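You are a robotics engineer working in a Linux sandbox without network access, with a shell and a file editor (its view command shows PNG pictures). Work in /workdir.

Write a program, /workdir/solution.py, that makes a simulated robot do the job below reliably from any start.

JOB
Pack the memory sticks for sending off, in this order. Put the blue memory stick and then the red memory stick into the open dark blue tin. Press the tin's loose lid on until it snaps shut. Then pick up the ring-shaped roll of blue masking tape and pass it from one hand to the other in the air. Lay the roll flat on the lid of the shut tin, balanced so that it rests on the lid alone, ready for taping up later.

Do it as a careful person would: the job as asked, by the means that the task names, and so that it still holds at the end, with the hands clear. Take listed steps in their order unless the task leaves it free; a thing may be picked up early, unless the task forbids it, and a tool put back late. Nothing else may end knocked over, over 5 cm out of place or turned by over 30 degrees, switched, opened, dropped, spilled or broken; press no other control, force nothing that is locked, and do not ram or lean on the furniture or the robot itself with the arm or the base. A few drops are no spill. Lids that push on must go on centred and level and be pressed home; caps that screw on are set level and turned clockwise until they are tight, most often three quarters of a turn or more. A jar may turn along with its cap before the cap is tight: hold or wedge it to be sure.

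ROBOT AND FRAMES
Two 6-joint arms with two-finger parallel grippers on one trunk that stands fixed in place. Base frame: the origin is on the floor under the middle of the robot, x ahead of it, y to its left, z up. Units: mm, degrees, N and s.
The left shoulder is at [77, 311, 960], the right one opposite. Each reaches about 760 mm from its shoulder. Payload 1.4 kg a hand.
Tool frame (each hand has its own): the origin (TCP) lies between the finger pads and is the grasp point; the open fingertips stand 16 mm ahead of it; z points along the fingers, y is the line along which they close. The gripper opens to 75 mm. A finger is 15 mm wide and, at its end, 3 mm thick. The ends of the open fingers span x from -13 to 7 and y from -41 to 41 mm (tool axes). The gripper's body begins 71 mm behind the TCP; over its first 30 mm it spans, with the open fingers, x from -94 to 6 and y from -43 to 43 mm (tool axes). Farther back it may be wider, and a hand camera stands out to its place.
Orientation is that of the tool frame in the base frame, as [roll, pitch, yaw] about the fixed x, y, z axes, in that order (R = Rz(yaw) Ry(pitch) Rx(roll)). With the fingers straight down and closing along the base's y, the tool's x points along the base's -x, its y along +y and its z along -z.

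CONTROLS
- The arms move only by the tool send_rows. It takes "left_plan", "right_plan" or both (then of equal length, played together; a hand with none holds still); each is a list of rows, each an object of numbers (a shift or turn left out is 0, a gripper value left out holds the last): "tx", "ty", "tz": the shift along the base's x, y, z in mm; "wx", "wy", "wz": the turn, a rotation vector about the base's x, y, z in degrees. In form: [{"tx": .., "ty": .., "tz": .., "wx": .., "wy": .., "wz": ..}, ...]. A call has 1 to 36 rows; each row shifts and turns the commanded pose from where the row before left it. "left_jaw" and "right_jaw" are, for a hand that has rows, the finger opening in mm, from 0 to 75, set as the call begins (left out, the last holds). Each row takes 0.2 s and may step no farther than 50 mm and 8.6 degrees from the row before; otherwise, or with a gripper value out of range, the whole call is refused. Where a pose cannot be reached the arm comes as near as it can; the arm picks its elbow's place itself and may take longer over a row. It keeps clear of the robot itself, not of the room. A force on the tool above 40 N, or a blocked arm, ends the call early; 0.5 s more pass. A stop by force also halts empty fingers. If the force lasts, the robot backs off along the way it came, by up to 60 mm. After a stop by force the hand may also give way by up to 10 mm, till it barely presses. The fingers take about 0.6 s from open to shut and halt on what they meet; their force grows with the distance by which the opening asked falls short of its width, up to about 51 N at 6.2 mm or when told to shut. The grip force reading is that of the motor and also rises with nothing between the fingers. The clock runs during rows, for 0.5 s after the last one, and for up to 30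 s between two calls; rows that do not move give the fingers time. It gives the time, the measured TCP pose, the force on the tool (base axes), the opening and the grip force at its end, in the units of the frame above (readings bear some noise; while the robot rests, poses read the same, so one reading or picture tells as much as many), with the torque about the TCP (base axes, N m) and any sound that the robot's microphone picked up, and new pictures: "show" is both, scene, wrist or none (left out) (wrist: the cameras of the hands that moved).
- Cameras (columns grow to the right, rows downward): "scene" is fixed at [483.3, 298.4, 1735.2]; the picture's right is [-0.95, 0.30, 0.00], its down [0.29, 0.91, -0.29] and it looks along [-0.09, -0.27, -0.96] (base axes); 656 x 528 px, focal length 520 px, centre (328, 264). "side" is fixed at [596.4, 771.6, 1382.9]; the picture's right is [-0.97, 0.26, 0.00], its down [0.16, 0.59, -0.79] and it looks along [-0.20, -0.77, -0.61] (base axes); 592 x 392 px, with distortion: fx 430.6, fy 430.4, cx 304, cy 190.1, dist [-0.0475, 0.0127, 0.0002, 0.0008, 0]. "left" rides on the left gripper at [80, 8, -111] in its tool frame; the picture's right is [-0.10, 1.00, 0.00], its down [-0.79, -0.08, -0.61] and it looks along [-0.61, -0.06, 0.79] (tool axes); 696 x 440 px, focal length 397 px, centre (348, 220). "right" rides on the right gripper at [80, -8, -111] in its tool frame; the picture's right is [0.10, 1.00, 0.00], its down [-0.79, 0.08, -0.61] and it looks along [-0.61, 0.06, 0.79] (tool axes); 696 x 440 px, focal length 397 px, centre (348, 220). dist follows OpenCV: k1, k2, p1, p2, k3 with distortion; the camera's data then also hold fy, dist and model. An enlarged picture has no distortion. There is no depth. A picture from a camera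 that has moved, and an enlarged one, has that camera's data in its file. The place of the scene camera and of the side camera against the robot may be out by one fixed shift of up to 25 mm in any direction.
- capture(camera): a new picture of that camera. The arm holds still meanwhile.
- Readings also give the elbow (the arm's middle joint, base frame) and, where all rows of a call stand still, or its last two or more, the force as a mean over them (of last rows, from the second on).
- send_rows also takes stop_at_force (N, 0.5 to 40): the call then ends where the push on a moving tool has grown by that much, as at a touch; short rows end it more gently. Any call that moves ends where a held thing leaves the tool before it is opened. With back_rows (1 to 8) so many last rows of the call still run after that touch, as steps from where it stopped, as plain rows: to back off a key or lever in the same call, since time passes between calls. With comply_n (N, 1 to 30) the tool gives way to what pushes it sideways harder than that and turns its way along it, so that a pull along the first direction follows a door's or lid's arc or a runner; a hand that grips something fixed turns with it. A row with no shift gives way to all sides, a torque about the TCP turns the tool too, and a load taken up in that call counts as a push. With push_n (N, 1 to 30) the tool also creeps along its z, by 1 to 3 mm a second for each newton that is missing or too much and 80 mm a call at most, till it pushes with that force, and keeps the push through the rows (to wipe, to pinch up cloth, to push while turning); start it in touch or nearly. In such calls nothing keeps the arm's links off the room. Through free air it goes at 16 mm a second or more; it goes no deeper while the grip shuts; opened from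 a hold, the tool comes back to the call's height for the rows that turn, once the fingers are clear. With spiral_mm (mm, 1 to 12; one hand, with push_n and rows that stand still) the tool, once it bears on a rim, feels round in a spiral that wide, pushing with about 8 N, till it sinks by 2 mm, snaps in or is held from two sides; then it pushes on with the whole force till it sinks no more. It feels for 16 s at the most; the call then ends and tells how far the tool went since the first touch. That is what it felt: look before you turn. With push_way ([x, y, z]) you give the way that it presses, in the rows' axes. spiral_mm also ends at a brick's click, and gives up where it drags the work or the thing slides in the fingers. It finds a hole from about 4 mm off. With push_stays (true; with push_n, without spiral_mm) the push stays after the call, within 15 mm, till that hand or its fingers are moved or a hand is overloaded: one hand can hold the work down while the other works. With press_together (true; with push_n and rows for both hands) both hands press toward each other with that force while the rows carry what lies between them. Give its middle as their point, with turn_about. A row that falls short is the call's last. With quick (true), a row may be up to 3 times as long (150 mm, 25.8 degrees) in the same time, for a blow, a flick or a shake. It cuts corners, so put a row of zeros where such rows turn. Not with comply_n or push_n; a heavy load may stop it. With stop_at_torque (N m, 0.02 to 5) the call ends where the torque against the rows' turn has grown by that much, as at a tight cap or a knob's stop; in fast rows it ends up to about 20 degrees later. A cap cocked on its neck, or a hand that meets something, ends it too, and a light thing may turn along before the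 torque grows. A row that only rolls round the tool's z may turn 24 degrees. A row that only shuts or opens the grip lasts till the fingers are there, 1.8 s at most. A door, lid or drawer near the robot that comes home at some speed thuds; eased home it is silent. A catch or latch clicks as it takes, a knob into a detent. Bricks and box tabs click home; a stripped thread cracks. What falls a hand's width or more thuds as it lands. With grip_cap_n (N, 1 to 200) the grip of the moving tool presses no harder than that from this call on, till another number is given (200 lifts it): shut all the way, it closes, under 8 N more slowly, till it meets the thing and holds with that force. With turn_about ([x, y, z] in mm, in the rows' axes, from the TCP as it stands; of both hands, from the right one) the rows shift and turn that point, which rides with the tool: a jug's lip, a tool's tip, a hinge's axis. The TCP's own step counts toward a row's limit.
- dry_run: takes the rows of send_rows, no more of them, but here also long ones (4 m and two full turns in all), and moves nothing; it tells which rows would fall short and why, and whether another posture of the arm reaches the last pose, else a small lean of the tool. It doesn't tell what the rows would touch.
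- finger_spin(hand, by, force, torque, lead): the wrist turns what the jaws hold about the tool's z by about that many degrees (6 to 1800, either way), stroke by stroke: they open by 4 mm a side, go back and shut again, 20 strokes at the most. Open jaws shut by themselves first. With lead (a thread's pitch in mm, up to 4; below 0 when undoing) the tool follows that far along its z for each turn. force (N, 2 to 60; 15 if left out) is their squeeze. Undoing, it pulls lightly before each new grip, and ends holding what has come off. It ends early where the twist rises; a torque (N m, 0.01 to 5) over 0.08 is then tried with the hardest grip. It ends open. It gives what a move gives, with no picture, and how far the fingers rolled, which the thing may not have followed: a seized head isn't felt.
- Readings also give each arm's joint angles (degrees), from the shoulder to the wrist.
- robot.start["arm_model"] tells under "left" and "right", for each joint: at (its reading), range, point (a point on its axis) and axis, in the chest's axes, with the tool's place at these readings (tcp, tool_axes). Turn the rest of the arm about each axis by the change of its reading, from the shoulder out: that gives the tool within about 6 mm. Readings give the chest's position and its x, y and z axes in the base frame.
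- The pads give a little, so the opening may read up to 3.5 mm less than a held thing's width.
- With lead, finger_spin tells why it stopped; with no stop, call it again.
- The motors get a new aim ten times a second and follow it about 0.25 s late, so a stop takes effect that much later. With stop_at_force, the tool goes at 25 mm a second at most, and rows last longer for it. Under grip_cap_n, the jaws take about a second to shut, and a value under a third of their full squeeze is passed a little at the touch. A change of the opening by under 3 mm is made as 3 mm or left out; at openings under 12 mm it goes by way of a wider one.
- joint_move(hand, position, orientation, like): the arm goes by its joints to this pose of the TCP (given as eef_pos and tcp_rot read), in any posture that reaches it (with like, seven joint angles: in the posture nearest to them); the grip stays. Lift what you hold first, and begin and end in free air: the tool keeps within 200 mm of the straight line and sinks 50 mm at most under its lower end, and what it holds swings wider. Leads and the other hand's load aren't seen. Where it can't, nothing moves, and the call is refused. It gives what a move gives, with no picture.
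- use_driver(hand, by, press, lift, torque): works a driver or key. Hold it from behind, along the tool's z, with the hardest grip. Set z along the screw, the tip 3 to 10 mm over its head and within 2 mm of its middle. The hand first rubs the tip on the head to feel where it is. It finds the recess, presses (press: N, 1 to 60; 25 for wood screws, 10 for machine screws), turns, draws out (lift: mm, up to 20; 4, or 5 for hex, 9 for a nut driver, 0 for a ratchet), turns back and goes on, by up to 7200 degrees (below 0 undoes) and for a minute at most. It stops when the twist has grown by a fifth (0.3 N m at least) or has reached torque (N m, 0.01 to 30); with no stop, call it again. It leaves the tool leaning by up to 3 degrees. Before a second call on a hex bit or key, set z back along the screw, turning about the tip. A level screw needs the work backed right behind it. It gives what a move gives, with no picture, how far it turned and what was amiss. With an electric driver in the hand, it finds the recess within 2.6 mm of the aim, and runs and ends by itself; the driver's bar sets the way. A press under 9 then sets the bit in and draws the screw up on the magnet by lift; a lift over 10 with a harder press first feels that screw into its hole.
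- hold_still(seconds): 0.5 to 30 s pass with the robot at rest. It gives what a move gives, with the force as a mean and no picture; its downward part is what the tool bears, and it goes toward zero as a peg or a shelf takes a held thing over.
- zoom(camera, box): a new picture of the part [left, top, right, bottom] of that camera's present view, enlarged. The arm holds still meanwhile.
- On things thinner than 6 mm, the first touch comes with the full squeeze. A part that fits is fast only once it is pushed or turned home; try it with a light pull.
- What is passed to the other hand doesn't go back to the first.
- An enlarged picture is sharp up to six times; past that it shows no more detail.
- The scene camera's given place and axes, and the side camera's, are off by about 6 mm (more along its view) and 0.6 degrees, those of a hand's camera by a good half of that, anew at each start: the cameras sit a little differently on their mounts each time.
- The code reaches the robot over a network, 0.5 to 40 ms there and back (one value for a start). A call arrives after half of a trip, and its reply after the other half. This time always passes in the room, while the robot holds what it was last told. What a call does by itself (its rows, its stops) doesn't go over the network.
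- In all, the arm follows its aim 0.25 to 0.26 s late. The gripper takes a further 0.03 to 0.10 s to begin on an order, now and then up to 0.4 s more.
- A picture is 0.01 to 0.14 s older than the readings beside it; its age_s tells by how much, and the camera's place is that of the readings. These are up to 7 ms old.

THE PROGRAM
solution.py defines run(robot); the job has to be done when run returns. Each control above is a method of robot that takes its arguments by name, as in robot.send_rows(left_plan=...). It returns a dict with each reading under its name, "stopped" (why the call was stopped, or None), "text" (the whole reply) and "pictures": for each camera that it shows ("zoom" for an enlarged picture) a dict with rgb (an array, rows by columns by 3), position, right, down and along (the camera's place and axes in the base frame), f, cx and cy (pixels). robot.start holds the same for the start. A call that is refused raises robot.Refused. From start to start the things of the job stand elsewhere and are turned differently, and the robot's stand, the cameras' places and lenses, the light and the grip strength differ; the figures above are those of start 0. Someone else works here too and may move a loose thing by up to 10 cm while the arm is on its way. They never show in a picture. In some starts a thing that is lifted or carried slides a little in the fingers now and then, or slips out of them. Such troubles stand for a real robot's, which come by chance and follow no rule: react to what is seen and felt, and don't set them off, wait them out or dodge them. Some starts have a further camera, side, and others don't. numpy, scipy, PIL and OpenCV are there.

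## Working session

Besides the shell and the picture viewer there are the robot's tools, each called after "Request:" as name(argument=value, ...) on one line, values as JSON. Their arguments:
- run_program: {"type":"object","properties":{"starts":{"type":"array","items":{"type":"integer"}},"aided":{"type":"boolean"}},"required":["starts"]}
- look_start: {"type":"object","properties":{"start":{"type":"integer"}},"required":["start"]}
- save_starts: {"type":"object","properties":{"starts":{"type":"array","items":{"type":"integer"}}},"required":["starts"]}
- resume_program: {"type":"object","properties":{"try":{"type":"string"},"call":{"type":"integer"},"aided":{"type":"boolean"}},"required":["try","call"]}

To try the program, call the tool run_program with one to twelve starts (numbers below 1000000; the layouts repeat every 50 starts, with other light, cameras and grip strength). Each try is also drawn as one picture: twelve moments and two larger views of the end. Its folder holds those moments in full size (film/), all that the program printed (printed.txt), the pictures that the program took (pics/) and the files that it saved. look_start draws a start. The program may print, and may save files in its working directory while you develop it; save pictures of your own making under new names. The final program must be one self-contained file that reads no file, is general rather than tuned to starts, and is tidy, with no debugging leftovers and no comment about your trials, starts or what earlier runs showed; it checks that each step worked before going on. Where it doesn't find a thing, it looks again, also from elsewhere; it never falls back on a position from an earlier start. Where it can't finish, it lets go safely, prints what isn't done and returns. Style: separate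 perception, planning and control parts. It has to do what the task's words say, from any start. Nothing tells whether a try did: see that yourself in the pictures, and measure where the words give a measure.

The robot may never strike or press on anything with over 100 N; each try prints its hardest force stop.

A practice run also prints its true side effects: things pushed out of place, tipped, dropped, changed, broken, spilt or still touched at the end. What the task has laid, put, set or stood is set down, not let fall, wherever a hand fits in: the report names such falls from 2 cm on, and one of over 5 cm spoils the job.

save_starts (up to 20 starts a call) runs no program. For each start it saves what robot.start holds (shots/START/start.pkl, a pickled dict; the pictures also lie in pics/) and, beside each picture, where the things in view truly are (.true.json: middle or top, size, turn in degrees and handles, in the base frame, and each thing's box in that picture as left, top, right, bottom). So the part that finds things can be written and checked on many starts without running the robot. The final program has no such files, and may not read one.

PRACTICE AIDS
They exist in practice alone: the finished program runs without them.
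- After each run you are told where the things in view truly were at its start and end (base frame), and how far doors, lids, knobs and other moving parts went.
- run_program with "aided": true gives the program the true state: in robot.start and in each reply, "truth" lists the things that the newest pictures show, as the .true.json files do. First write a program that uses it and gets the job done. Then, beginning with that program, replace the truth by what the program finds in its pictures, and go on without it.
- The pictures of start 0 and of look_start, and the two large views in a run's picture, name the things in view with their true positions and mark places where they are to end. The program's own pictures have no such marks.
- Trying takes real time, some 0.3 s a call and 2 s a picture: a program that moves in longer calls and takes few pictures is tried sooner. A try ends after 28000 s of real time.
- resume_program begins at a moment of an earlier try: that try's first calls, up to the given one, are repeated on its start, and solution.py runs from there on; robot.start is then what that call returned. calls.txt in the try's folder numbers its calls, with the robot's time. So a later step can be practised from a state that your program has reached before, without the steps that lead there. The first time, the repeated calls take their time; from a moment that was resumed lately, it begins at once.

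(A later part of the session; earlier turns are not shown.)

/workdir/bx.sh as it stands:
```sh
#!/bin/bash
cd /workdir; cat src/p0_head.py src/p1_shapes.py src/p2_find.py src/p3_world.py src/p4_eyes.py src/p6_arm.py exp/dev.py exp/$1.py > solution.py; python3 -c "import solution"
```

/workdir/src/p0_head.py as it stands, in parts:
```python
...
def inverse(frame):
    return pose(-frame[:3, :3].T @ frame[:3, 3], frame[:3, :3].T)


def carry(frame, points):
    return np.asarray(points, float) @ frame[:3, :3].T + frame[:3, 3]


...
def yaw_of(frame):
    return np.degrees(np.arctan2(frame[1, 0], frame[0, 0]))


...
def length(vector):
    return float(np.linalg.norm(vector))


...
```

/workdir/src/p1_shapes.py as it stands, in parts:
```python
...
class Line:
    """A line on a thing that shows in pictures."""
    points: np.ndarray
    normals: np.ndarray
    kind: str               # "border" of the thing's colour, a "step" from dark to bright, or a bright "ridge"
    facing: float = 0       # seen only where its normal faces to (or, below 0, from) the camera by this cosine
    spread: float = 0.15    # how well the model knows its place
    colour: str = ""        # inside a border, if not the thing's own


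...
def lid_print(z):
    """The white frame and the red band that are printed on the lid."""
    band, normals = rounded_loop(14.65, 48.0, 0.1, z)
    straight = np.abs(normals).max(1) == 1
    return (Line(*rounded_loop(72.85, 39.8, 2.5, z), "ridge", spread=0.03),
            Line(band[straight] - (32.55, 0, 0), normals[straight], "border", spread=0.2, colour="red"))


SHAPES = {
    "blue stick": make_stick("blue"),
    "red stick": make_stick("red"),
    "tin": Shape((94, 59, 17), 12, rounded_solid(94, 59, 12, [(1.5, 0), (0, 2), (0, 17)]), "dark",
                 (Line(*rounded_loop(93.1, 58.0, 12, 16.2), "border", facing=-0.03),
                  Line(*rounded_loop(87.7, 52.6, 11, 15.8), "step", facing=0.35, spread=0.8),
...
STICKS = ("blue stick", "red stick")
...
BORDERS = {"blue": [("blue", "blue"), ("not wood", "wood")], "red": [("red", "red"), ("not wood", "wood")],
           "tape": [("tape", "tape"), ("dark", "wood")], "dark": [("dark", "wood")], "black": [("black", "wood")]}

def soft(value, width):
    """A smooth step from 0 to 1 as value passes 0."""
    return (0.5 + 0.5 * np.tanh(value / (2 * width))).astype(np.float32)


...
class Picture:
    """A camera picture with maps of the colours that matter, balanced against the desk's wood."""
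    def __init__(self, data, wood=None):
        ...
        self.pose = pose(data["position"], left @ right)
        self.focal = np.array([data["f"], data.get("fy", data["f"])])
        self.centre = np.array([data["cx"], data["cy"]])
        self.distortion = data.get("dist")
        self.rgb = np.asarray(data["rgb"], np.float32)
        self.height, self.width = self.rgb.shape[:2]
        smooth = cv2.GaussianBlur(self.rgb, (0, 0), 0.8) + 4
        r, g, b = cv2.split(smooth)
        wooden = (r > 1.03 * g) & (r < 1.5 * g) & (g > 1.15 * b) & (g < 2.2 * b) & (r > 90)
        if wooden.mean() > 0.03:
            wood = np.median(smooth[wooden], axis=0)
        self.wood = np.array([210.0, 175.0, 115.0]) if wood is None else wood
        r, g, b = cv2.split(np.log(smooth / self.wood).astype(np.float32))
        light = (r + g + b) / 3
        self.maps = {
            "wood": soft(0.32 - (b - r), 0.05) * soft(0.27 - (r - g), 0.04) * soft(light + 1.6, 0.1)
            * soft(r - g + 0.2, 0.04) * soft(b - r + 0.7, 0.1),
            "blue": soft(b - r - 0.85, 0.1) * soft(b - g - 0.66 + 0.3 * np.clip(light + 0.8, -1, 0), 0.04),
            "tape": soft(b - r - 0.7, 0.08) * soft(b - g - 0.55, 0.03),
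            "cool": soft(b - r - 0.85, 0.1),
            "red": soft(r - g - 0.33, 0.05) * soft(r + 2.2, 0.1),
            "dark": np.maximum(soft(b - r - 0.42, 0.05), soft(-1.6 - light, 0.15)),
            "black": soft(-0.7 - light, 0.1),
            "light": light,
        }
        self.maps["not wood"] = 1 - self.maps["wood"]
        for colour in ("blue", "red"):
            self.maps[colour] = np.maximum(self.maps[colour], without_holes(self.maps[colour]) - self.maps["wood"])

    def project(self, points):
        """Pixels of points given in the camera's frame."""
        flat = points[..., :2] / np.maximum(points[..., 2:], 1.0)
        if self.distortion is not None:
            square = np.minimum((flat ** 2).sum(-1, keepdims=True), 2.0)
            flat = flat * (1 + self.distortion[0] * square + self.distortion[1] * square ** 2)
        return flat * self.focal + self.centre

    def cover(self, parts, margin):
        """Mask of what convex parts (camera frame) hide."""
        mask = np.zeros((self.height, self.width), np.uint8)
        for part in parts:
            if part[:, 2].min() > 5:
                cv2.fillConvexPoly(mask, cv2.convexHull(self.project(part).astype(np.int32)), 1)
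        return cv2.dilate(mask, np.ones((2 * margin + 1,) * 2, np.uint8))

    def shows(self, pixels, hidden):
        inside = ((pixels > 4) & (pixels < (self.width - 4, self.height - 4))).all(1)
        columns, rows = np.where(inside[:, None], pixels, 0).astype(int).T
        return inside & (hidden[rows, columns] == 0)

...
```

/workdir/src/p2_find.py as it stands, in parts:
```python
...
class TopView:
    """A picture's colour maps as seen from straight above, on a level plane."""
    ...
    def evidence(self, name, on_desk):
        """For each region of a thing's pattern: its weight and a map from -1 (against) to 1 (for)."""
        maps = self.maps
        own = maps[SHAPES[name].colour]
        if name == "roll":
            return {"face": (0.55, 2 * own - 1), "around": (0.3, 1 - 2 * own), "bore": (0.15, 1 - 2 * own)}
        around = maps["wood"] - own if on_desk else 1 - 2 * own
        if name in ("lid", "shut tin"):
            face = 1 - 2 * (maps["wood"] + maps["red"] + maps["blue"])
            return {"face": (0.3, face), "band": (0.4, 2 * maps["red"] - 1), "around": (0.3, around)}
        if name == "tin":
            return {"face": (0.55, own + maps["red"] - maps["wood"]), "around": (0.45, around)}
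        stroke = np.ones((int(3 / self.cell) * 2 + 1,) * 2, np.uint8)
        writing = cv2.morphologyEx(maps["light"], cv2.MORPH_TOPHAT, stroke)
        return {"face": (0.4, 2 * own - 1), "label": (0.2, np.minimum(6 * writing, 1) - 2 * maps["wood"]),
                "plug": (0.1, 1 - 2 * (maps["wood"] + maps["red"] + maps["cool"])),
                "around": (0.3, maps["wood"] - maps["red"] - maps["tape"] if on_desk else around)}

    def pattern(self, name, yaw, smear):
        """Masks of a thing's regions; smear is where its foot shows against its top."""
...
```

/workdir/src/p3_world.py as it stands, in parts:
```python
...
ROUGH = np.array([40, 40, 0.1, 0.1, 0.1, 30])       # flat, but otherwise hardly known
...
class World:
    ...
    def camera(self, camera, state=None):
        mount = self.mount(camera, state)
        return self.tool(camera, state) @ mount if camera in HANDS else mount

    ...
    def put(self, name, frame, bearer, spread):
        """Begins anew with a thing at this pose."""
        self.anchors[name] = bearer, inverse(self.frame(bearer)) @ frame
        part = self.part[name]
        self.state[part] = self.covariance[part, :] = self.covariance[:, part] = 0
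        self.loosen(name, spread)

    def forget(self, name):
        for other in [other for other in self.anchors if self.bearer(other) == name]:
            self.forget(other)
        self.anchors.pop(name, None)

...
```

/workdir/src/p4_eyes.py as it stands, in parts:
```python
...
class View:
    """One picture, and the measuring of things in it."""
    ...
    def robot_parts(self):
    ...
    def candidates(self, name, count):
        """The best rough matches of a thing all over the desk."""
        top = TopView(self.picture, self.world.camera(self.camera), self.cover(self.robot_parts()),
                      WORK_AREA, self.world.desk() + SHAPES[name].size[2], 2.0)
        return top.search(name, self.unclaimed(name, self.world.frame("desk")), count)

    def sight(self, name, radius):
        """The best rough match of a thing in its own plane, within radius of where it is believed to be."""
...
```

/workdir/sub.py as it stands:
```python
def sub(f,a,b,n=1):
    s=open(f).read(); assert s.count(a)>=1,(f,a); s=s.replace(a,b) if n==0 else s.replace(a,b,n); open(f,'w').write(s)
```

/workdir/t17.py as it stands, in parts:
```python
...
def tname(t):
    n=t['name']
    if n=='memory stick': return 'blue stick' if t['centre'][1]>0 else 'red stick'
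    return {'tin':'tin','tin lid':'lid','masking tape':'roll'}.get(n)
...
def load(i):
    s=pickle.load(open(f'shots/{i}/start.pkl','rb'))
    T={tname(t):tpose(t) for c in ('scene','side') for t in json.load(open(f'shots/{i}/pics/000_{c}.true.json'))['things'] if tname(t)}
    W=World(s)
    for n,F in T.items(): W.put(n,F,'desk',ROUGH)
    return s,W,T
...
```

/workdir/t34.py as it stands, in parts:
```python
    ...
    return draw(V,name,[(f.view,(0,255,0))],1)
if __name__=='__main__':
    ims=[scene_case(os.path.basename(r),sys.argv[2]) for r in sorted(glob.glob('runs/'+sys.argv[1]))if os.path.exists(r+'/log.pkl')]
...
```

```bash
cd /workdir && python3 - <<'E'
from sub import sub
f='src/p1_shapes.py'
sub(f,'(r > 1.03 * g) & (r < 1.5 * g) & (g > 1.15 * b) & (g < 2.2 * b) & (r > 90)','(r > 0.9 * g) & (r < 1.5 * g) & (g > 1.1 * b) & (g < 2.0 * b) & (r > 80)')
sub(f,'''            "red": soft(r - g - 0.33, 0.05) * soft(r + 2.2, 0.1),
''','''            "red": soft(r - g - 0.33, 0.05) * soft(r + 2.2, 0.1),
            "reddish": soft(r - g - 0.1, 0.025) * soft(r + 2.2, 0.1),       # red, even under glare
''')
sub(f,'colour="red"))','colour="reddish"))')
sub(f,'''"black": [("black", "wood")]}''','''"black": [("black", "wood")],
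           "reddish": [("reddish", "reddish")]}''')
f='src/p2_find.py'
sub(f,'''"band": (0.4, 2 * maps["red"] - 1)''','''"band": (0.4, 2 * maps["reddish"] - 1)''')
E
cat > t23.py <<'E'
import sys,os
exec(open('t17.py').read().split("if __name__")[0])
S=sorted(int(d) for d in os.listdir('shots') if d.isdigit())
k0,cam=int(sys.argv[1]),sys.argv[2]; sc={}
for i in S[k0::2]:
    s,W,T=load(i)
    for n in list(W.anchors): W.forget(n)
    V=View(W,cam,Picture(s['pictures'][cam])); hid=V.cover(V.robot_parts(),0)
    for n in ('roll','tin','lid',*STICKS):
        if n not in T: continue
        px=V.picture.project(carry(inverse(W.camera(cam))@T[n],SHAPES[n].body)); sh=V.picture.shows(px,hid).mean()
        c=V.candidates(n,4); k=[j for j,x in enumerate(c) if length((x.frame-T[n])[:2,3])<45]
        if sh>0.95:
            sc.setdefault(n,[]).append(c[k[0]].score if k else 0)
            if not k or k[0]>(n=='tin') or c[k[0]].score<0.55: print(i,cam,n,k,[round(x.score,2) for x in c])
        if k: W.put(n,c[k[0]].frame,'desk',ROUGH)
for n,v in sc.items(): print(n,len(v),np.percentile(v,[0,5,50]).round(2).tolist())
E
python3 t23.py 0 scene > /tmp/a & python3 t23.py 1 scene > /tmp/b; wait; cat /tmp/a /tmp/b;  python3 t34.py '020_start[67]*' lid;  python3 t34.py '020_start75*' tin
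```

```text
6 scene red stick [1] [0.64, 0.62, 0.4, 0.1]
10 scene red stick [1] [0.62, 0.61, 0.09, 0.08]
12 scene lid [0] [0.52, 0.33, 0.32, 0.2]
12 scene red stick [1] [0.53, 0.51, 0.11, 0.11]
20 scene red stick [1] [0.58, 0.55, 0.47, 0.12]
22 scene red stick [0] [0.53, 0.52, 0.42, 0.11]
26 scene blue stick [0] [0.53, 0.36, 0.28, 0.21]
28 scene red stick [1] [0.53, 0.52, 0.43, 0.11]
68 scene lid [0] [0.55, 0.33, 0.32, 0.2]
100 scene lid [0] [0.25, 0.19, 0.18, 0.18]
100 scene red stick [1] [0.6, 0.09, 0.08, 0.08]
102 scene blue stick [0] [0.53, 0.36, 0.26, 0.21]
102 scene red stick [0] [0.53, 0.45, 0.35, 0.12]
108 scene blue stick [] [0.45, 0.45, 0.45, 0.44]
108 scene red stick [0] [0.52, 0.47, 0.26, 0.1]
110 scene blue stick [0] [0.49, 0.42, 0.42, 0.41]
120 scene red stick [1] [0.64, 0.62, 0.41, 0.09]
122 scene blue stick [] [0.48, 0.47, 0.45, 0.45]
122 scene red stick [1] [0.54, 0.46, 0.43, 0.11]
124 scene blue stick [] [0.43, 0.42, 0.41, 0.41]
124 scene red stick [2] [0.45, 0.37, 0.36, 0.1]
152 scene blue stick [] [0.44, 0.44, 0.44, 0.41]
152 scene red stick [0] [0.54, 0.5, 0.37, 0.09]
154 scene blue stick [0] [0.52, 0.46, 0.45, 0.44]
156 scene red stick [1] [0.62, 0.57, 0.42, 0.12]
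158 scene lid [0] [0.4, 0.21, 0.21, 0.19]
158 scene red stick [0] [0.53, 0.47, 0.13, 0.12]
162 scene blue stick [] [0.48, 0.47, 0.46, 0.43]
162 scene red stick [0] [0.52, 0.52, 0.35, 0.11]
168 scene lid [0] [0.39, 0.35, 0.34, 0.21]
168 scene red stick [1] [0.55, 0.46, 0.12, 0.1]
roll 45 [0.74, 0.75, 0.87]
tin 45 [0.75, 0.83, 0.9]
lid 45 [0.25, 0.42, 0.97]
blue stick 45 [0.0, 0.0, 0.64]
red stick 45 [0.09, 0.46, 0.58]
7 scene blue stick [1] [0.5, 0.49, 0.44, 0.42]
9 scene red stick [1] [0.56, 0.43, 0.43, 0.12]
17 scene red stick [1] [0.71, 0.68, 0.14, 0.11]
21 scene red stick [1] [0.6, 0.54, 0.1, 0.09]
23 scene red stick [2] [0.63, 0.47, 0.44, 0.1]
25 scene blue stick [0] [0.53, 0.37, 0.27, 0.21]
25 scene red stick [0] [0.46, 0.44, 0.12, 0.12]
27 scene blue stick [] [0.48, 0.46, 0.45, 0.43]
27 scene red stick [1] [0.59, 0.46, 0.41, 0.11]
105 scene blue stick [1] [0.47, 0.47, 0.46, 0.44]
105 scene red stick [1] [0.5, 0.48, 0.45, 0.1]
109 scene red stick [2] [0.62, 0.44, 0.38, 0.12]
113 scene blue stick [] [0.47, 0.44, 0.44, 0.43]
113 scene red stick [0] [0.52, 0.5, 0.38, 0.09]
115 scene red stick [1] [0.66, 0.62, 0.38, 0.1]
125 scene blue stick [] [0.47, 0.46, 0.44, 0.44]
125 scene red stick [2, 3] [0.46, 0.44, 0.31, 0.16]
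127 scene blue stick [0] [0.48, 0.37, 0.37, 0.22]
127 scene red stick [1] [0.44, 0.4, 0.09, 0.08]
153 scene lid [0] [0.44, 0.2, 0.2, 0.2]
153 scene blue stick [0] [0.4, 0.28, 0.26, 0.17]
153 scene red stick [] [0.5, 0.11, 0.11, 0.1]
155 scene red stick [1] [0.62, 0.62, 0.35, 0.1]
159 scene red stick [0] [0.54, 0.53, 0.44, 0.11]
165 scene lid [0] [0.4, 0.31, 0.18, 0.17]
165 scene red stick [] [0.6, 0.1, 0.09, 0.09]
169 scene red stick [1] [0.62, 0.54, 0.11, 0.1]
173 scene blue stick [] [0.41, 0.4, 0.39, 0.38]
177 scene red stick [1] [0.65, 0.59, 0.39, 0.13]
roll 44 [0.63, 0.73, 0.87]
tin 45 [0.8, 0.83, 0.9]
lid 44 [0.4, 0.69, 0.97]
blue stick 45 [0.0, 0.0, 0.66]
red stick 45 [0.0, 0.33, 0.6]
020_start60 lid rank 0 [0.96, 0.38, 0.3, 0.28] sight 0.98 support 1.00 quality 1.49
020_start62 lid rank 0 [0.97, 0.37, 0.23, 0.21] sight 0.97 support 1.00 quality 1.49
020_start67 lid rank 0 [0.96, 0.38, 0.33, 0.26] sight 0.98 support 1.00 quality 1.49
020_start68 lid rank 0 [0.73, 0.39, 0.33, 0.32] sight 0.86 support 1.00 quality 1.43
020_start74 lid rank 0 [0.96, 0.38, 0.24, 0.19] sight 0.97 support 1.00 quality 1.49
020_start75 lid rank 0 [0.98, 0.4, 0.24, 0.19] sight 0.98 support 1.00 quality 1.49
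020_start77 lid rank 0 [0.97, 0.37, 0.25, 0.2] sight 0.99 support 1.00 quality 1.49
020_start79 lid rank 0 [0.88, 0.33, 0.2, 0.18] sight 0.91 support 1.00 quality 1.45
020_start75 tin rank 0 [0.96, 0.95, 0.44, 0.35] sight 0.99 support 1.00 quality 1.50
```

```bash
cd /workdir && cat > t37.py <<'E'
import sys,os
exec(open('t17.py').read().split("if __name__")[0])
ims=[]
for a in sys.argv[1:]:
    i,n=a.split(':'); i=int(i); n={'b':'blue stick','r':'red stick','l':'lid'}[n]
    s,W,T=load(i); P=Picture(s['pictures']['scene'])
    t=[t for t in json.load(open(f'shots/{i}/pics/000_scene.true.json'))['things'] if tname(t)==n][0]
    x,y=(t['box'][0]+t['box'][2])//2,(t['box'][1]+t['box'][3])//2
    cr=lambda m: cv2.resize(cv2.getRectSubPix(m.astype(np.float32),(56,56),(float(x),float(y))),(140,140),interpolation=cv2.INTER_CUBIC)
    col={'blue stick':'blue','red stick':'red','lid':'reddish'}[n]
    ims.append(np.vstack([cr(P.rgb)]+[np.dstack([cr(P.maps[m]*255)]*3) for m in (col,'wood')]))
    c=cv2.getRectSubPix(P.rgb,(9,9),(float(x),float(y))).reshape(-1,3)+4; c=np.log(np.percentile(c,25,axis=0)/P.wood)
    print(a,'wood',P.wood,'b-r %.2f b-g %.2f r-g %.2f light %.2f'%(c[2]-c[0],c[2]-c[1],c[0]-c[1],c.mean()))
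cv2.imwrite('/tmp/m.png',np.clip(np.hstack(ims),0,255).astype(np.uint8)[...,::-1])
E
python3 t37.py 108:b 122:b 124:b 152:b 27:b 173:b 100:r 153:r 165:r 100:l 153:l 168:l
```

```text
108:b wood [178.  148.9 103.6] b-r 1.11 b-g 0.78 r-g -0.33 light -0.48
122:b wood [233.9 196.1 137.3] b-r 1.16 b-g 0.81 r-g -0.35 light -0.35
124:b wood [227.1 189.6 138.5] b-r 1.06 b-g 0.73 r-g -0.33 light -0.43
152:b wood [156.  133.8  94.3] b-r 1.11 b-g 0.82 r-g -0.29 light -0.47
27:b wood [211.1 177.7 129.2] b-r 1.06 b-g 0.73 r-g -0.33 light -0.36
173:b wood [203.8 175.4 131.7] b-r 1.12 b-g 0.63 r-g -0.49 light -0.49
100:r wood [214.  197.2 158.2] b-r -0.04 b-g 0.25 r-g 0.30 light -0.30
153:r wood [195.  168.3 122.5] b-r -0.02 b-g 0.22 r-g 0.24 light -0.39
165:r wood [197.3 168.4 126.7] b-r 0.00 b-g 0.24 r-g 0.23 light -0.32
100:l wood [214.  197.2 158.2] b-r 0.33 b-g 0.22 r-g -0.11 light 0.30
153:l wood [195.  168.3 122.5] b-r 0.49 b-g 0.28 r-g -0.20 light -0.12
168:l wood [188.5 161.9 123.9] b-r 0.45 b-g 0.29 r-g -0.17 light 0.08
```

View /tmp/m.png

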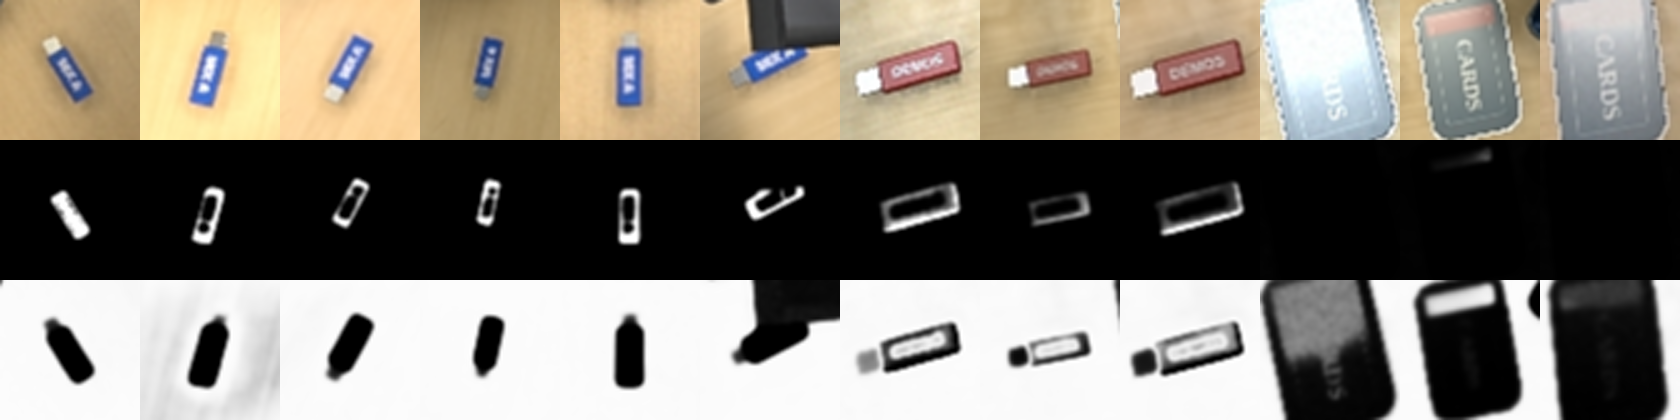

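```bash
cd /workdir && cat > t38.py <<'E'
import sys,os
exec(open('t17.py').read().split("if __name__")[0])
np.set_printoptions(precision=2)
for a in sys.argv[1:]:
    i,n=a.split(':'); i=int(i); n={'b':'blue stick','r':'red stick','l':'lid'}[n]
    s,W,T=load(i); V=View(W,'scene',Picture(s['pictures']['scene']))
    c=V.candidates(n,3); W.put(n,T[n],'desk',ROUGH); own=V.sight(n,45)
    for k,F in [('true',own.frame)]+[('cand',x.frame) for x in c[:2]]:
        half=int((np.hypot(56,18)/2+8)/2)
        top=TopView(V.picture,W.camera('scene'),V.cover(V.robot_parts()),[(F[0,3]-2*half,F[0,3]+2*half+1),(F[1,3]-2*half,F[1,3]+2*half+1)],758,2.0)
        ev=top.evidence(n,True); pt=top.pattern(n,yaw_of(F),np.zeros(2))
        print(a,k,F[:2,3].round(),round(own.score,2) if k=='true' else '',{r:round(float((np.clip(ev[r][1],-1,1)*top.seen)[m].mean()),2) for r,m in pt.items()})
E
python3 t38.py 108:b 122:b 124:b 152:b 27:b 153:r 124:r
```

```text
108:b true [430.  93.] 0.52 {'face': 0.13, 'around': 0.95, 'label': 0.33, 'plug': 0.53}
108:b cand [478. 244.]  {'face': 0.59, 'around': 0.5, 'label': 0.02, 'plug': -0.36}
108:b cand [480. 336.]  {'face': 0.74, 'around': 0.45, 'label': 0.03, 'plug': -0.41}
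122:b true [491. 111.] 0.52 {'face': 0.24, 'around': 0.95, 'label': 0.34, 'plug': -0.06}
122:b cand [412. 280.]  {'face': 0.49, 'around': 0.52, 'label': 0.01, 'plug': -0.3}
122:b cand [410. 372.]  {'face': 0.78, 'around': 0.43, 'label': 0.01, 'plug': -0.41}
124:b true [489.  91.] 0.34 {'face': -0.12, 'around': 0.97, 'label': 0.23, 'plug': 0.4}
124:b cand [494. 376.]  {'face': 0.35, 'around': 0.51, 'label': 0.11, 'plug': -0.15}
124:b cand [458. 340.]  {'face': 0.59, 'around': 0.47, 'label': 0.02, 'plug': -0.3}
152:b true [483.  91.] 0.5 {'face': 0.13, 'around': 0.94, 'label': 0.38, 'plug': 0.35}
152:b cand [400. 194.]  {'face': 0.84, 'around': 0.38, 'label': 0.02, 'plug': -0.38}
152:b cand [442. 276.]  {'face': 0.71, 'around': 0.45, 'label': 0.01, 'plug': -0.29}
27:b true [497. 139.] 0.57 {'face': 0.27, 'around': 0.95, 'label': 0.28, 'plug': 0.35}
27:b cand [464. 374.]  {'face': 0.94, 'around': 0.29, 'label': 0.05, 'plug': -0.44}
27:b cand [428. 352.]  {'face': 0.79, 'around': 0.38, 'label': 0.03, 'plug': -0.14}
153:r true [ 513. -216.] -0.1 {'face': -0.44, 'around': 0.97, 'label': -0.94, 'plug': 0.8}
153:r cand [668. 150.]  {'face': 0.13, 'around': 0.93, 'label': 0.04, 'plug': 0.02}
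153:r cand [362. 152.]  {'face': -0.01, 'around': 0.24, 'label': 0.0, 'plug': 0.77}
124:r true [ 499. -260.] 0.46 {'face': 0.36, 'around': 0.98, 'label': -0.8, 'plug': 0.74}
124:r cand [648. 102.]  {'face': 0.12, 'around': 0.95, 'label': 0.01, 'plug': -0.03}
124:r cand [ 466. -184.]  {'face': 0.37, 'around': 0.42, 'label': 0.17, 'plug': 0.11}
```

```bash
cd /workdir && ls && wc -l src/*.py && cat bd.sh bf.sh && cat src/p7_job.py
```

```text
bd.sh
bf.sh
bx.sh
camfits.pkl
camfits2.pkl
exp
lg.py
o.sh
pics
rp.py
runs
shots
solution.py
src
src_bak4
src_bak5
start0
sub.py
summ.py
t1.py
t10.py
t11.py
t12.py
t13.py
t14.py
t15.py
t16.py
t17.py
t18.py
t19.py
t2.py
t20.py
t21.py
t22.py
t23.py
t24.py
t25.py
t26.py
t27.py
t28.py
t29.py
t3.py
t30.py
t31.py
t32.py
t33.py
t34.py
t35.py
t36.py
t37.py
t38.py
t4.py
t5.py
t6.py
t7.py
t8.py
t9.py
tau.py
tau2.py
tr.py
trail.py
  182 src/p0_head.py
  243 src/p1_shapes.py
  106 src/p2_find.py
  243 src/p3_world.py
  203 src/p4_eyes.py
  342 src/p5_plan.py
   91 src/p6_arm.py
  345 src/p7_job.py
 1755 total
#!/bin/bash
# dev build: job + logging (+ optional exp file);  bf.sh = final build
cd /workdir; cat src/p[0-7]*.py exp/dev2.py ${1:+exp/$1.py} > solution.py; python3 -c "import solution"
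#!/bin/bash
cd /workdir; cat src/p[0-7]*.py > solution.py; python3 -c "import solution"


# ======================================================================================
# Control: handling things
# ======================================================================================

class Worker:
    """Looks at, picks, places, presses and passes things, and checks each move."""

    OVERSHOOT = 3.0         # by which a hand aims below what it is to touch

    def __init__(self, robot):
        self.world = World(robot.start)
        self.eyes = Eyes(robot, self.world)
        self.planner = Planner(self.world)
        self.arms = {hand: Arm(robot, self.world, hand) for hand in HANDS}
        self.holding = None         # the transfer under way and where its thing was taken from
        self.least_lean = 10        # of the taker's hand away from the giver's

    def park(self, *hands):
        for hand in hands:
            goal = self.planner.parked(hand)
            if length(difference(goal, self.arms[hand].tool)[:3]) > 40:
                self.arms[hand].move(goal, pace=45)

    def take_turn(self, hand):
        self.park(*[other for other in HANDS if other != hand])
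        return self.arms[hand]

    def overviews(self):
        """Views of the desk, the handiest first."""
        self.park(*HANDS)
        for camera in self.world.fixed_cameras:
            yield self.eyes.view(camera)
        for hand in HANDS:
            for viewpoint in self.planner.sweep(hand):
                self.take_turn(hand).move(viewpoint)
                yield self.eyes.view(hand)

    def look(self, arm):
        """Takes a picture with a hand's camera and measures the hand's load or its fingers."""
        view, load = self.eyes.view(arm.hand), self.world.load(arm.hand)
        if load:
            view.measure(load, 15)
        else:
            view.measure_fingers()
        return view

    def confirm(self, view, name):
        """Measures a thing, which may have been moved; fails if it isn't anywhere near."""
        if not view.measure(name, 120):
            self.world.forget(name)
            raise StepFailed(f"the {name} is not where it was")
        return view

    def inspect(self, hand, name):
        arm = self.take_turn(hand)
        arm.move(self.planner.viewpoint(hand, name), opening=OPEN)
        return self.confirm(self.look(arm), name)

    def come_down(self, arm, goal, name, opening, blind=False):
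        """Lowers a hand to goal(), which follows from a last look at a thing from close by.

        Unless it may go blind, it stays up and returns False if the thing doesn't show.
        """
        planner, hand = self.planner, arm.hand
        aside = planner.run_up(hand, goal())
        for _ in range(3):
            offset = aside + (0, 0, planner.hover_height(hand, goal(), opening))
            arm.move(planner.over(hand, shifted(goal(), 2 * aside)), opening=None if self.world.load(hand) else opening)
            arm.move(planner.within_reach(hand, shifted(goal(), offset)), pace=12)
            view = self.look(arm)
            if name != "desk" and not view.measure(name, 12) and not blind:
                return False
            miss = difference(shifted(goal(), offset), arm.tool)
            if length(miss[:2]) < 3.5 and length(miss[3:]) < 3:
                break
        arm.move(raised(goal(), -self.OVERSHOOT), pace=5)
        if arm.tool[2, 3] > goal()[2, 3] + 5:
            raise StepFailed(f"the {hand} hand met something on its way down")
        return True

    def rise(self, arm):
        goal = self.planner.over(arm.hand, arm.tool)
        if goal[2, 3] > arm.tool[2, 3] + 5 and arm.tool[2, 3] < self.world.desk() + 150:
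            arm.move(goal, pace=15)

    def draw_back(self, arm):
        """Takes an empty hand out of the roll and away from the other hand."""
        clear = arm.tool @ pose((0, 0, -60))
        for goal in (clear, shifted(clear, (0, 70 * SIDES[arm.hand], 0))):
            arm.move(self.planner.within_reach(arm.hand, goal), pace=15)
        self.park(arm.hand)

    def grasp(self, arm, name, grip):
        arm.set_jaw(0, grip_cap_n=grip.force)
        if not -4.5 < arm.opening - grip.width < 8:
            arm.set_jaw(grip.opening)
            raise StepFailed(f"the {arm.hand} hand did not get hold of the {name}")

    def pick(self, plan):
        world, arm, name, grip = self.world, self.arms[plan.hand], plan.name, plan.grip
        origin = world.frame(name)
        if not self.come_down(arm, lambda: world.frame(name) @ grip.tool, name, grip.opening):
            raise StepFailed(f"the {name} is not under the hand")
        self.grasp(arm, name, grip)
        held = inverse(arm.tool) @ world.frame(name)
        held[1, 3] = inverse(grip.tool)[1, 3]       # the fingers have centred it
        world.put(name, arm.tool @ held, arm.hand, LOOSE)
        self.holding = plan, origin
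        self.rise(arm)
        self.look(arm)

    def aim(self, plan):
        """Looks past a held thing at its bearer, and gives the transfer to the best goal there."""
        world, planner, arm, name = self.world, self.planner, self.arms[plan.hand], plan.name
        arm.move(planner.beside(plan.hand, name, planner.end_of(plan)))
        view = self.confirm(self.look(arm), plan.bearer)
        for stick in STICKS:
            if name in STICKS and world.bearer(stick) == "tin":
                world.loosen(stick, NUDGED)
                view.measure(stick, 30)
        plan = planner.complete([planner.as_held(plan)], planner.layout(), plan.bearer, GOALS[name], planner.TIGHT)
        if plan is None:
            raise StepFailed(f"the {name} cannot be put in its place as it is held")
        return plan

    def lower(self, plan, blind=False):
        return self.come_down(self.arms[plan.hand], lambda: self.planner.end_of(plan), plan.bearer,
                              release_opening(plan.name, plan.grip), blind)

    def bring(self, plan):
        """Lowers a held thing onto its bearer, and gives the transfer as it was done."""
        for last_try in (False, False, True):
            plan = plan if plan.bearer == "desk" else self.aim(plan)
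            if self.lower(plan, blind=last_try or plan.name == "roll"):     # the roll hides its bearer
                break
        return plan

    def release(self, plan):
        world, arm = self.world, self.arms[plan.hand]
        landed, level = world.frame(plan.name), (world.frame(plan.bearer) @ plan.goal)[2, 3]
        arm.set_jaw(release_opening(plan.name, plan.grip))
        world.put(plan.name, flat_pose(*landed[:2, 3], level, yaw_of(landed)), plan.bearer,
                  LOOSE if plan.bearer == "shut tin" else NUDGED)
        self.rise(arm)

    def press_on(self, plan):
        """Sets the lid on the tin and, still holding it, presses harder and harder till it is heard to snap."""
        world, arm = self.world, self.arms[plan.hand]
        arm.sounds = ""
        plan = self.bring(plan)
        for tolerance in np.linspace(1.5, 2.5, 9):
            if not self.eyes.view(arm.hand).measure("lid", 15):
                raise StepFailed("the lid has shifted in the fingers")
            if length((world.frame("lid") - world.frame("tin"))[:2, 3]) < tolerance:
                for force in (6, 12, 17, 21):
                    if "snap" in arm.sounds or not arm.push_down(force):
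                        break
                arm.push_down(1)
            if "snap" in arm.sounds:
                return plan
            world.loosen("tin", NUDGED)
            world.loosen("lid", SLIPPED / 3)
            self.rise(arm)
            if not self.lower(plan):
                plan = self.bring(plan)
        raise StepFailed("the lid did not snap")

    def take_over(self, taker, plan, lean):
        """Closes the taker's fingers on the wall of the roll that the giver holds out."""
        def goal(way):
            return self.world.frame("roll") @ self.planner.taking(plan, lean) @ pose((0, 0, -way))

        for way in (55, 32, 32):
            taker.move(self.planner.within_reach(taker.hand, goal(way)), pace=25, opening=plan.then.grip.opening)
            if not self.look(taker).measure("roll", 30):
                raise StepFailed("the roll is not to be seen from the other hand")
        taker.move(goal(0), pace=7)
        self.grasp(taker, "roll", plan.then.grip)

    def hand_over(self, plan):
        """Passes the roll in the air, the same face up: the giver lets go only when the taker has hold of it."""
        world, planner = self.world, self.planner
        giver, taker = self.arms[plan.hand], self.arms[plan.then.hand]
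        giving, lean = planner.meeting(plan, self.least_lean)
        giver.move(giving)
        self.look(giver)
        waiting = world.frame("roll") @ planner.taking(plan, lean) @ pose((0, 0, -55))
        taker.move(planner.within_reach(taker.hand, shifted(waiting, (0, 60 * SIDES[taker.hand], 0))))
        try:
            self.take_over(taker, plan, lean)
        except StepFailed:
            self.least_lean = min(self.least_lean + 4, 20)
            self.draw_back(taker)
            raise
        giver.set_jaw(60)
        world.put("roll", taker.tool @ inverse(plan.then.grip.tool), taker.hand, 2 * LOOSE)
        self.holding, planner.taker = (plan.then, self.holding[1]), taker.hand
        self.draw_back(giver)
        self.look(taker)

    def put_down(self, arm):
        """Sets a hand's load on a free spot or, if that fails, on whatever is below it."""
        world, load = self.world, self.world.load(arm.hand)
        try:
            self.rise(arm)
            self.look(arm)
            self.release(self.bring(self.planner.set_aside(*self.holding)))
        except StepFailed:
            lowest = carry(arm.tool, bulk(world, arm.hand, arm.opening))[:, 2].min()
            arm.send(arm.path_to(raised(arm.tool, world.desk() - lowest), 8), stop_at_force=12)
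            arm.set_jaw(OPEN)
            world.forget(load)
            raise

    def free_hands(self):
        """After a failure: draws the empty hands back and sets down what is still held."""
        world = self.world
        for arm in self.arms.values():
            if world.load(arm.hand) and arm.opening < self.holding[0].grip.width - 8:
                world.forget(world.load(arm.hand))
            if world.load(arm.hand):
                self.put_down(arm)
            self.rise(arm)
            self.park(arm.hand)


# ======================================================================================
# The job
# ======================================================================================

class Job:
    """Takes the steps in their order, and takes a step anew from what is then seen if it fails."""

    STEPS = {"blue stick": "putting the blue memory stick into the tin",
             "red stick": "putting the red memory stick into the tin",
             "lid": "pressing the lid shut",
             "roll": "passing the roll over and laying it on the lid"}

    def __init__(self, robot):
        self.worker = Worker(robot)
        self.world, self.planner = self.worker.world, self.worker.planner
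        self.done = set()
        self.last_hand = None

    def to_do(self):
        self.done -= {name for name in self.done if self.world.bearer(name) == "desk"}
        return [name for name in self.STEPS if name not in self.done]

    def locate(self, needed):
        """Seeks whatever has been lost track of, from one view after another till the needed things are found."""
        world, eyes = self.world, self.worker.eyes
        names = ("shut tin", "roll") if "lid" in self.done else ("roll", "tin", "lid", *STICKS)
        for view in self.worker.overviews():
            for name in names:
                if name not in world.anchors:
                    bearer = BEARERS.get(name)
                    handled = self.last_hand and bearer in world.anchors
                    guesses = [(raised(world.frame(bearer), GOALS[name][0][2, 3]), bearer)] if handled else []
                    eyes.find(name, view, guesses)
            if view.camera == "scene":
                self.planner.is_free = eyes.free_desk(view)
            if all(name in world.anchors for name in needed):
                return
        raise StepFailed("not found: " + ", ".join(name for name in needed if name not in world.anchors))

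    def check(self, name):
        """Looks whether a thing lies in or on its bearer as it should; if not, it counts as lying about."""
        world, worker = self.world, self.worker
        view = worker.inspect(self.planner.nearest_hand(name), "tin" if name in STICKS else name)
        if name == "roll":
            view.measure("shut tin")
        elif name in STICKS and not view.measure(name, 30):
            world.forget(name)
            self.locate([name])
        frame = world.on_bearer(name)
        x, y, z = carry(frame, SHAPES[name].body).T
        inside = outside_by(x, y, 88, 53, 9.5).max() < 3 and z.max() < 17
        balanced = length(frame[:2, 3]) < 8 and tilt_of(frame) < 5
        if world.bearer(name) == "desk" or not (name in STICKS and inside or name == "roll" and balanced):
            world.put(name, world.frame(name), "desk", LOOSE)
            raise StepFailed(f"the {name} does not sit as it should")
        self.done.add(name)

    def carry_out(self, plan):
        world, worker = self.world, self.worker
        worker.pick(plan)
        if plan.then:
            worker.hand_over(plan)
            plan = plan.then
        self.last_hand = plan.hand
        if plan.name == "lid" and plan.bearer == "tin":
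            plan = worker.press_on(plan)
            self.done.add("lid")
            worker.release(plan)
            lid = world.frame("lid")
            world.forget("tin")
            world.put("shut tin", flat_pose(*lid[:2, 3], world.desk(), yaw_of(lid)), "desk", ROUGH)
        else:
            worker.release(worker.bring(plan))

    def advance(self):
        """Does what is due next."""
        world, worker, names = self.world, self.worker, self.to_do()
        needed = [names[0], BEARERS[names[0]]]
        if any(name not in world.anchors for name in needed):
            self.locate(needed)
        elif self.last_hand is None:
            self.last_hand = self.planner.nearest_hand("tin")
            worker.inspect(self.last_hand, "tin")
        elif world.bearer(names[0]) != "desk":
            self.check(names[0])
        else:
            plan = self.planner.next_transfer(names)
            planned_at = world.frame(plan.name)
            worker.inspect(plan.hand, plan.name)
            if length(difference(world.frame(plan.name), planned_at)) < 12:
                self.carry_out(plan)

    @staticmethod
    def attempt(action, *arguments):
        try:
            action(*arguments)
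        except StepFailed as trouble:
            print(f"Trouble: {trouble}.")
            return False
        return True

    def run(self):
        failures = 0
        for _ in range(80):
            if not self.to_do() or failures > 10:
                break
            if not self.attempt(self.advance):
                failures += 1
                any(self.attempt(self.worker.free_hands) for _ in range(3))
        for hand in HANDS:
            self.attempt(self.worker.park, hand)
        for name in self.to_do():
            print(f"Not done: {self.STEPS[name]}.")


def run(robot):
    Job(robot).run()
```

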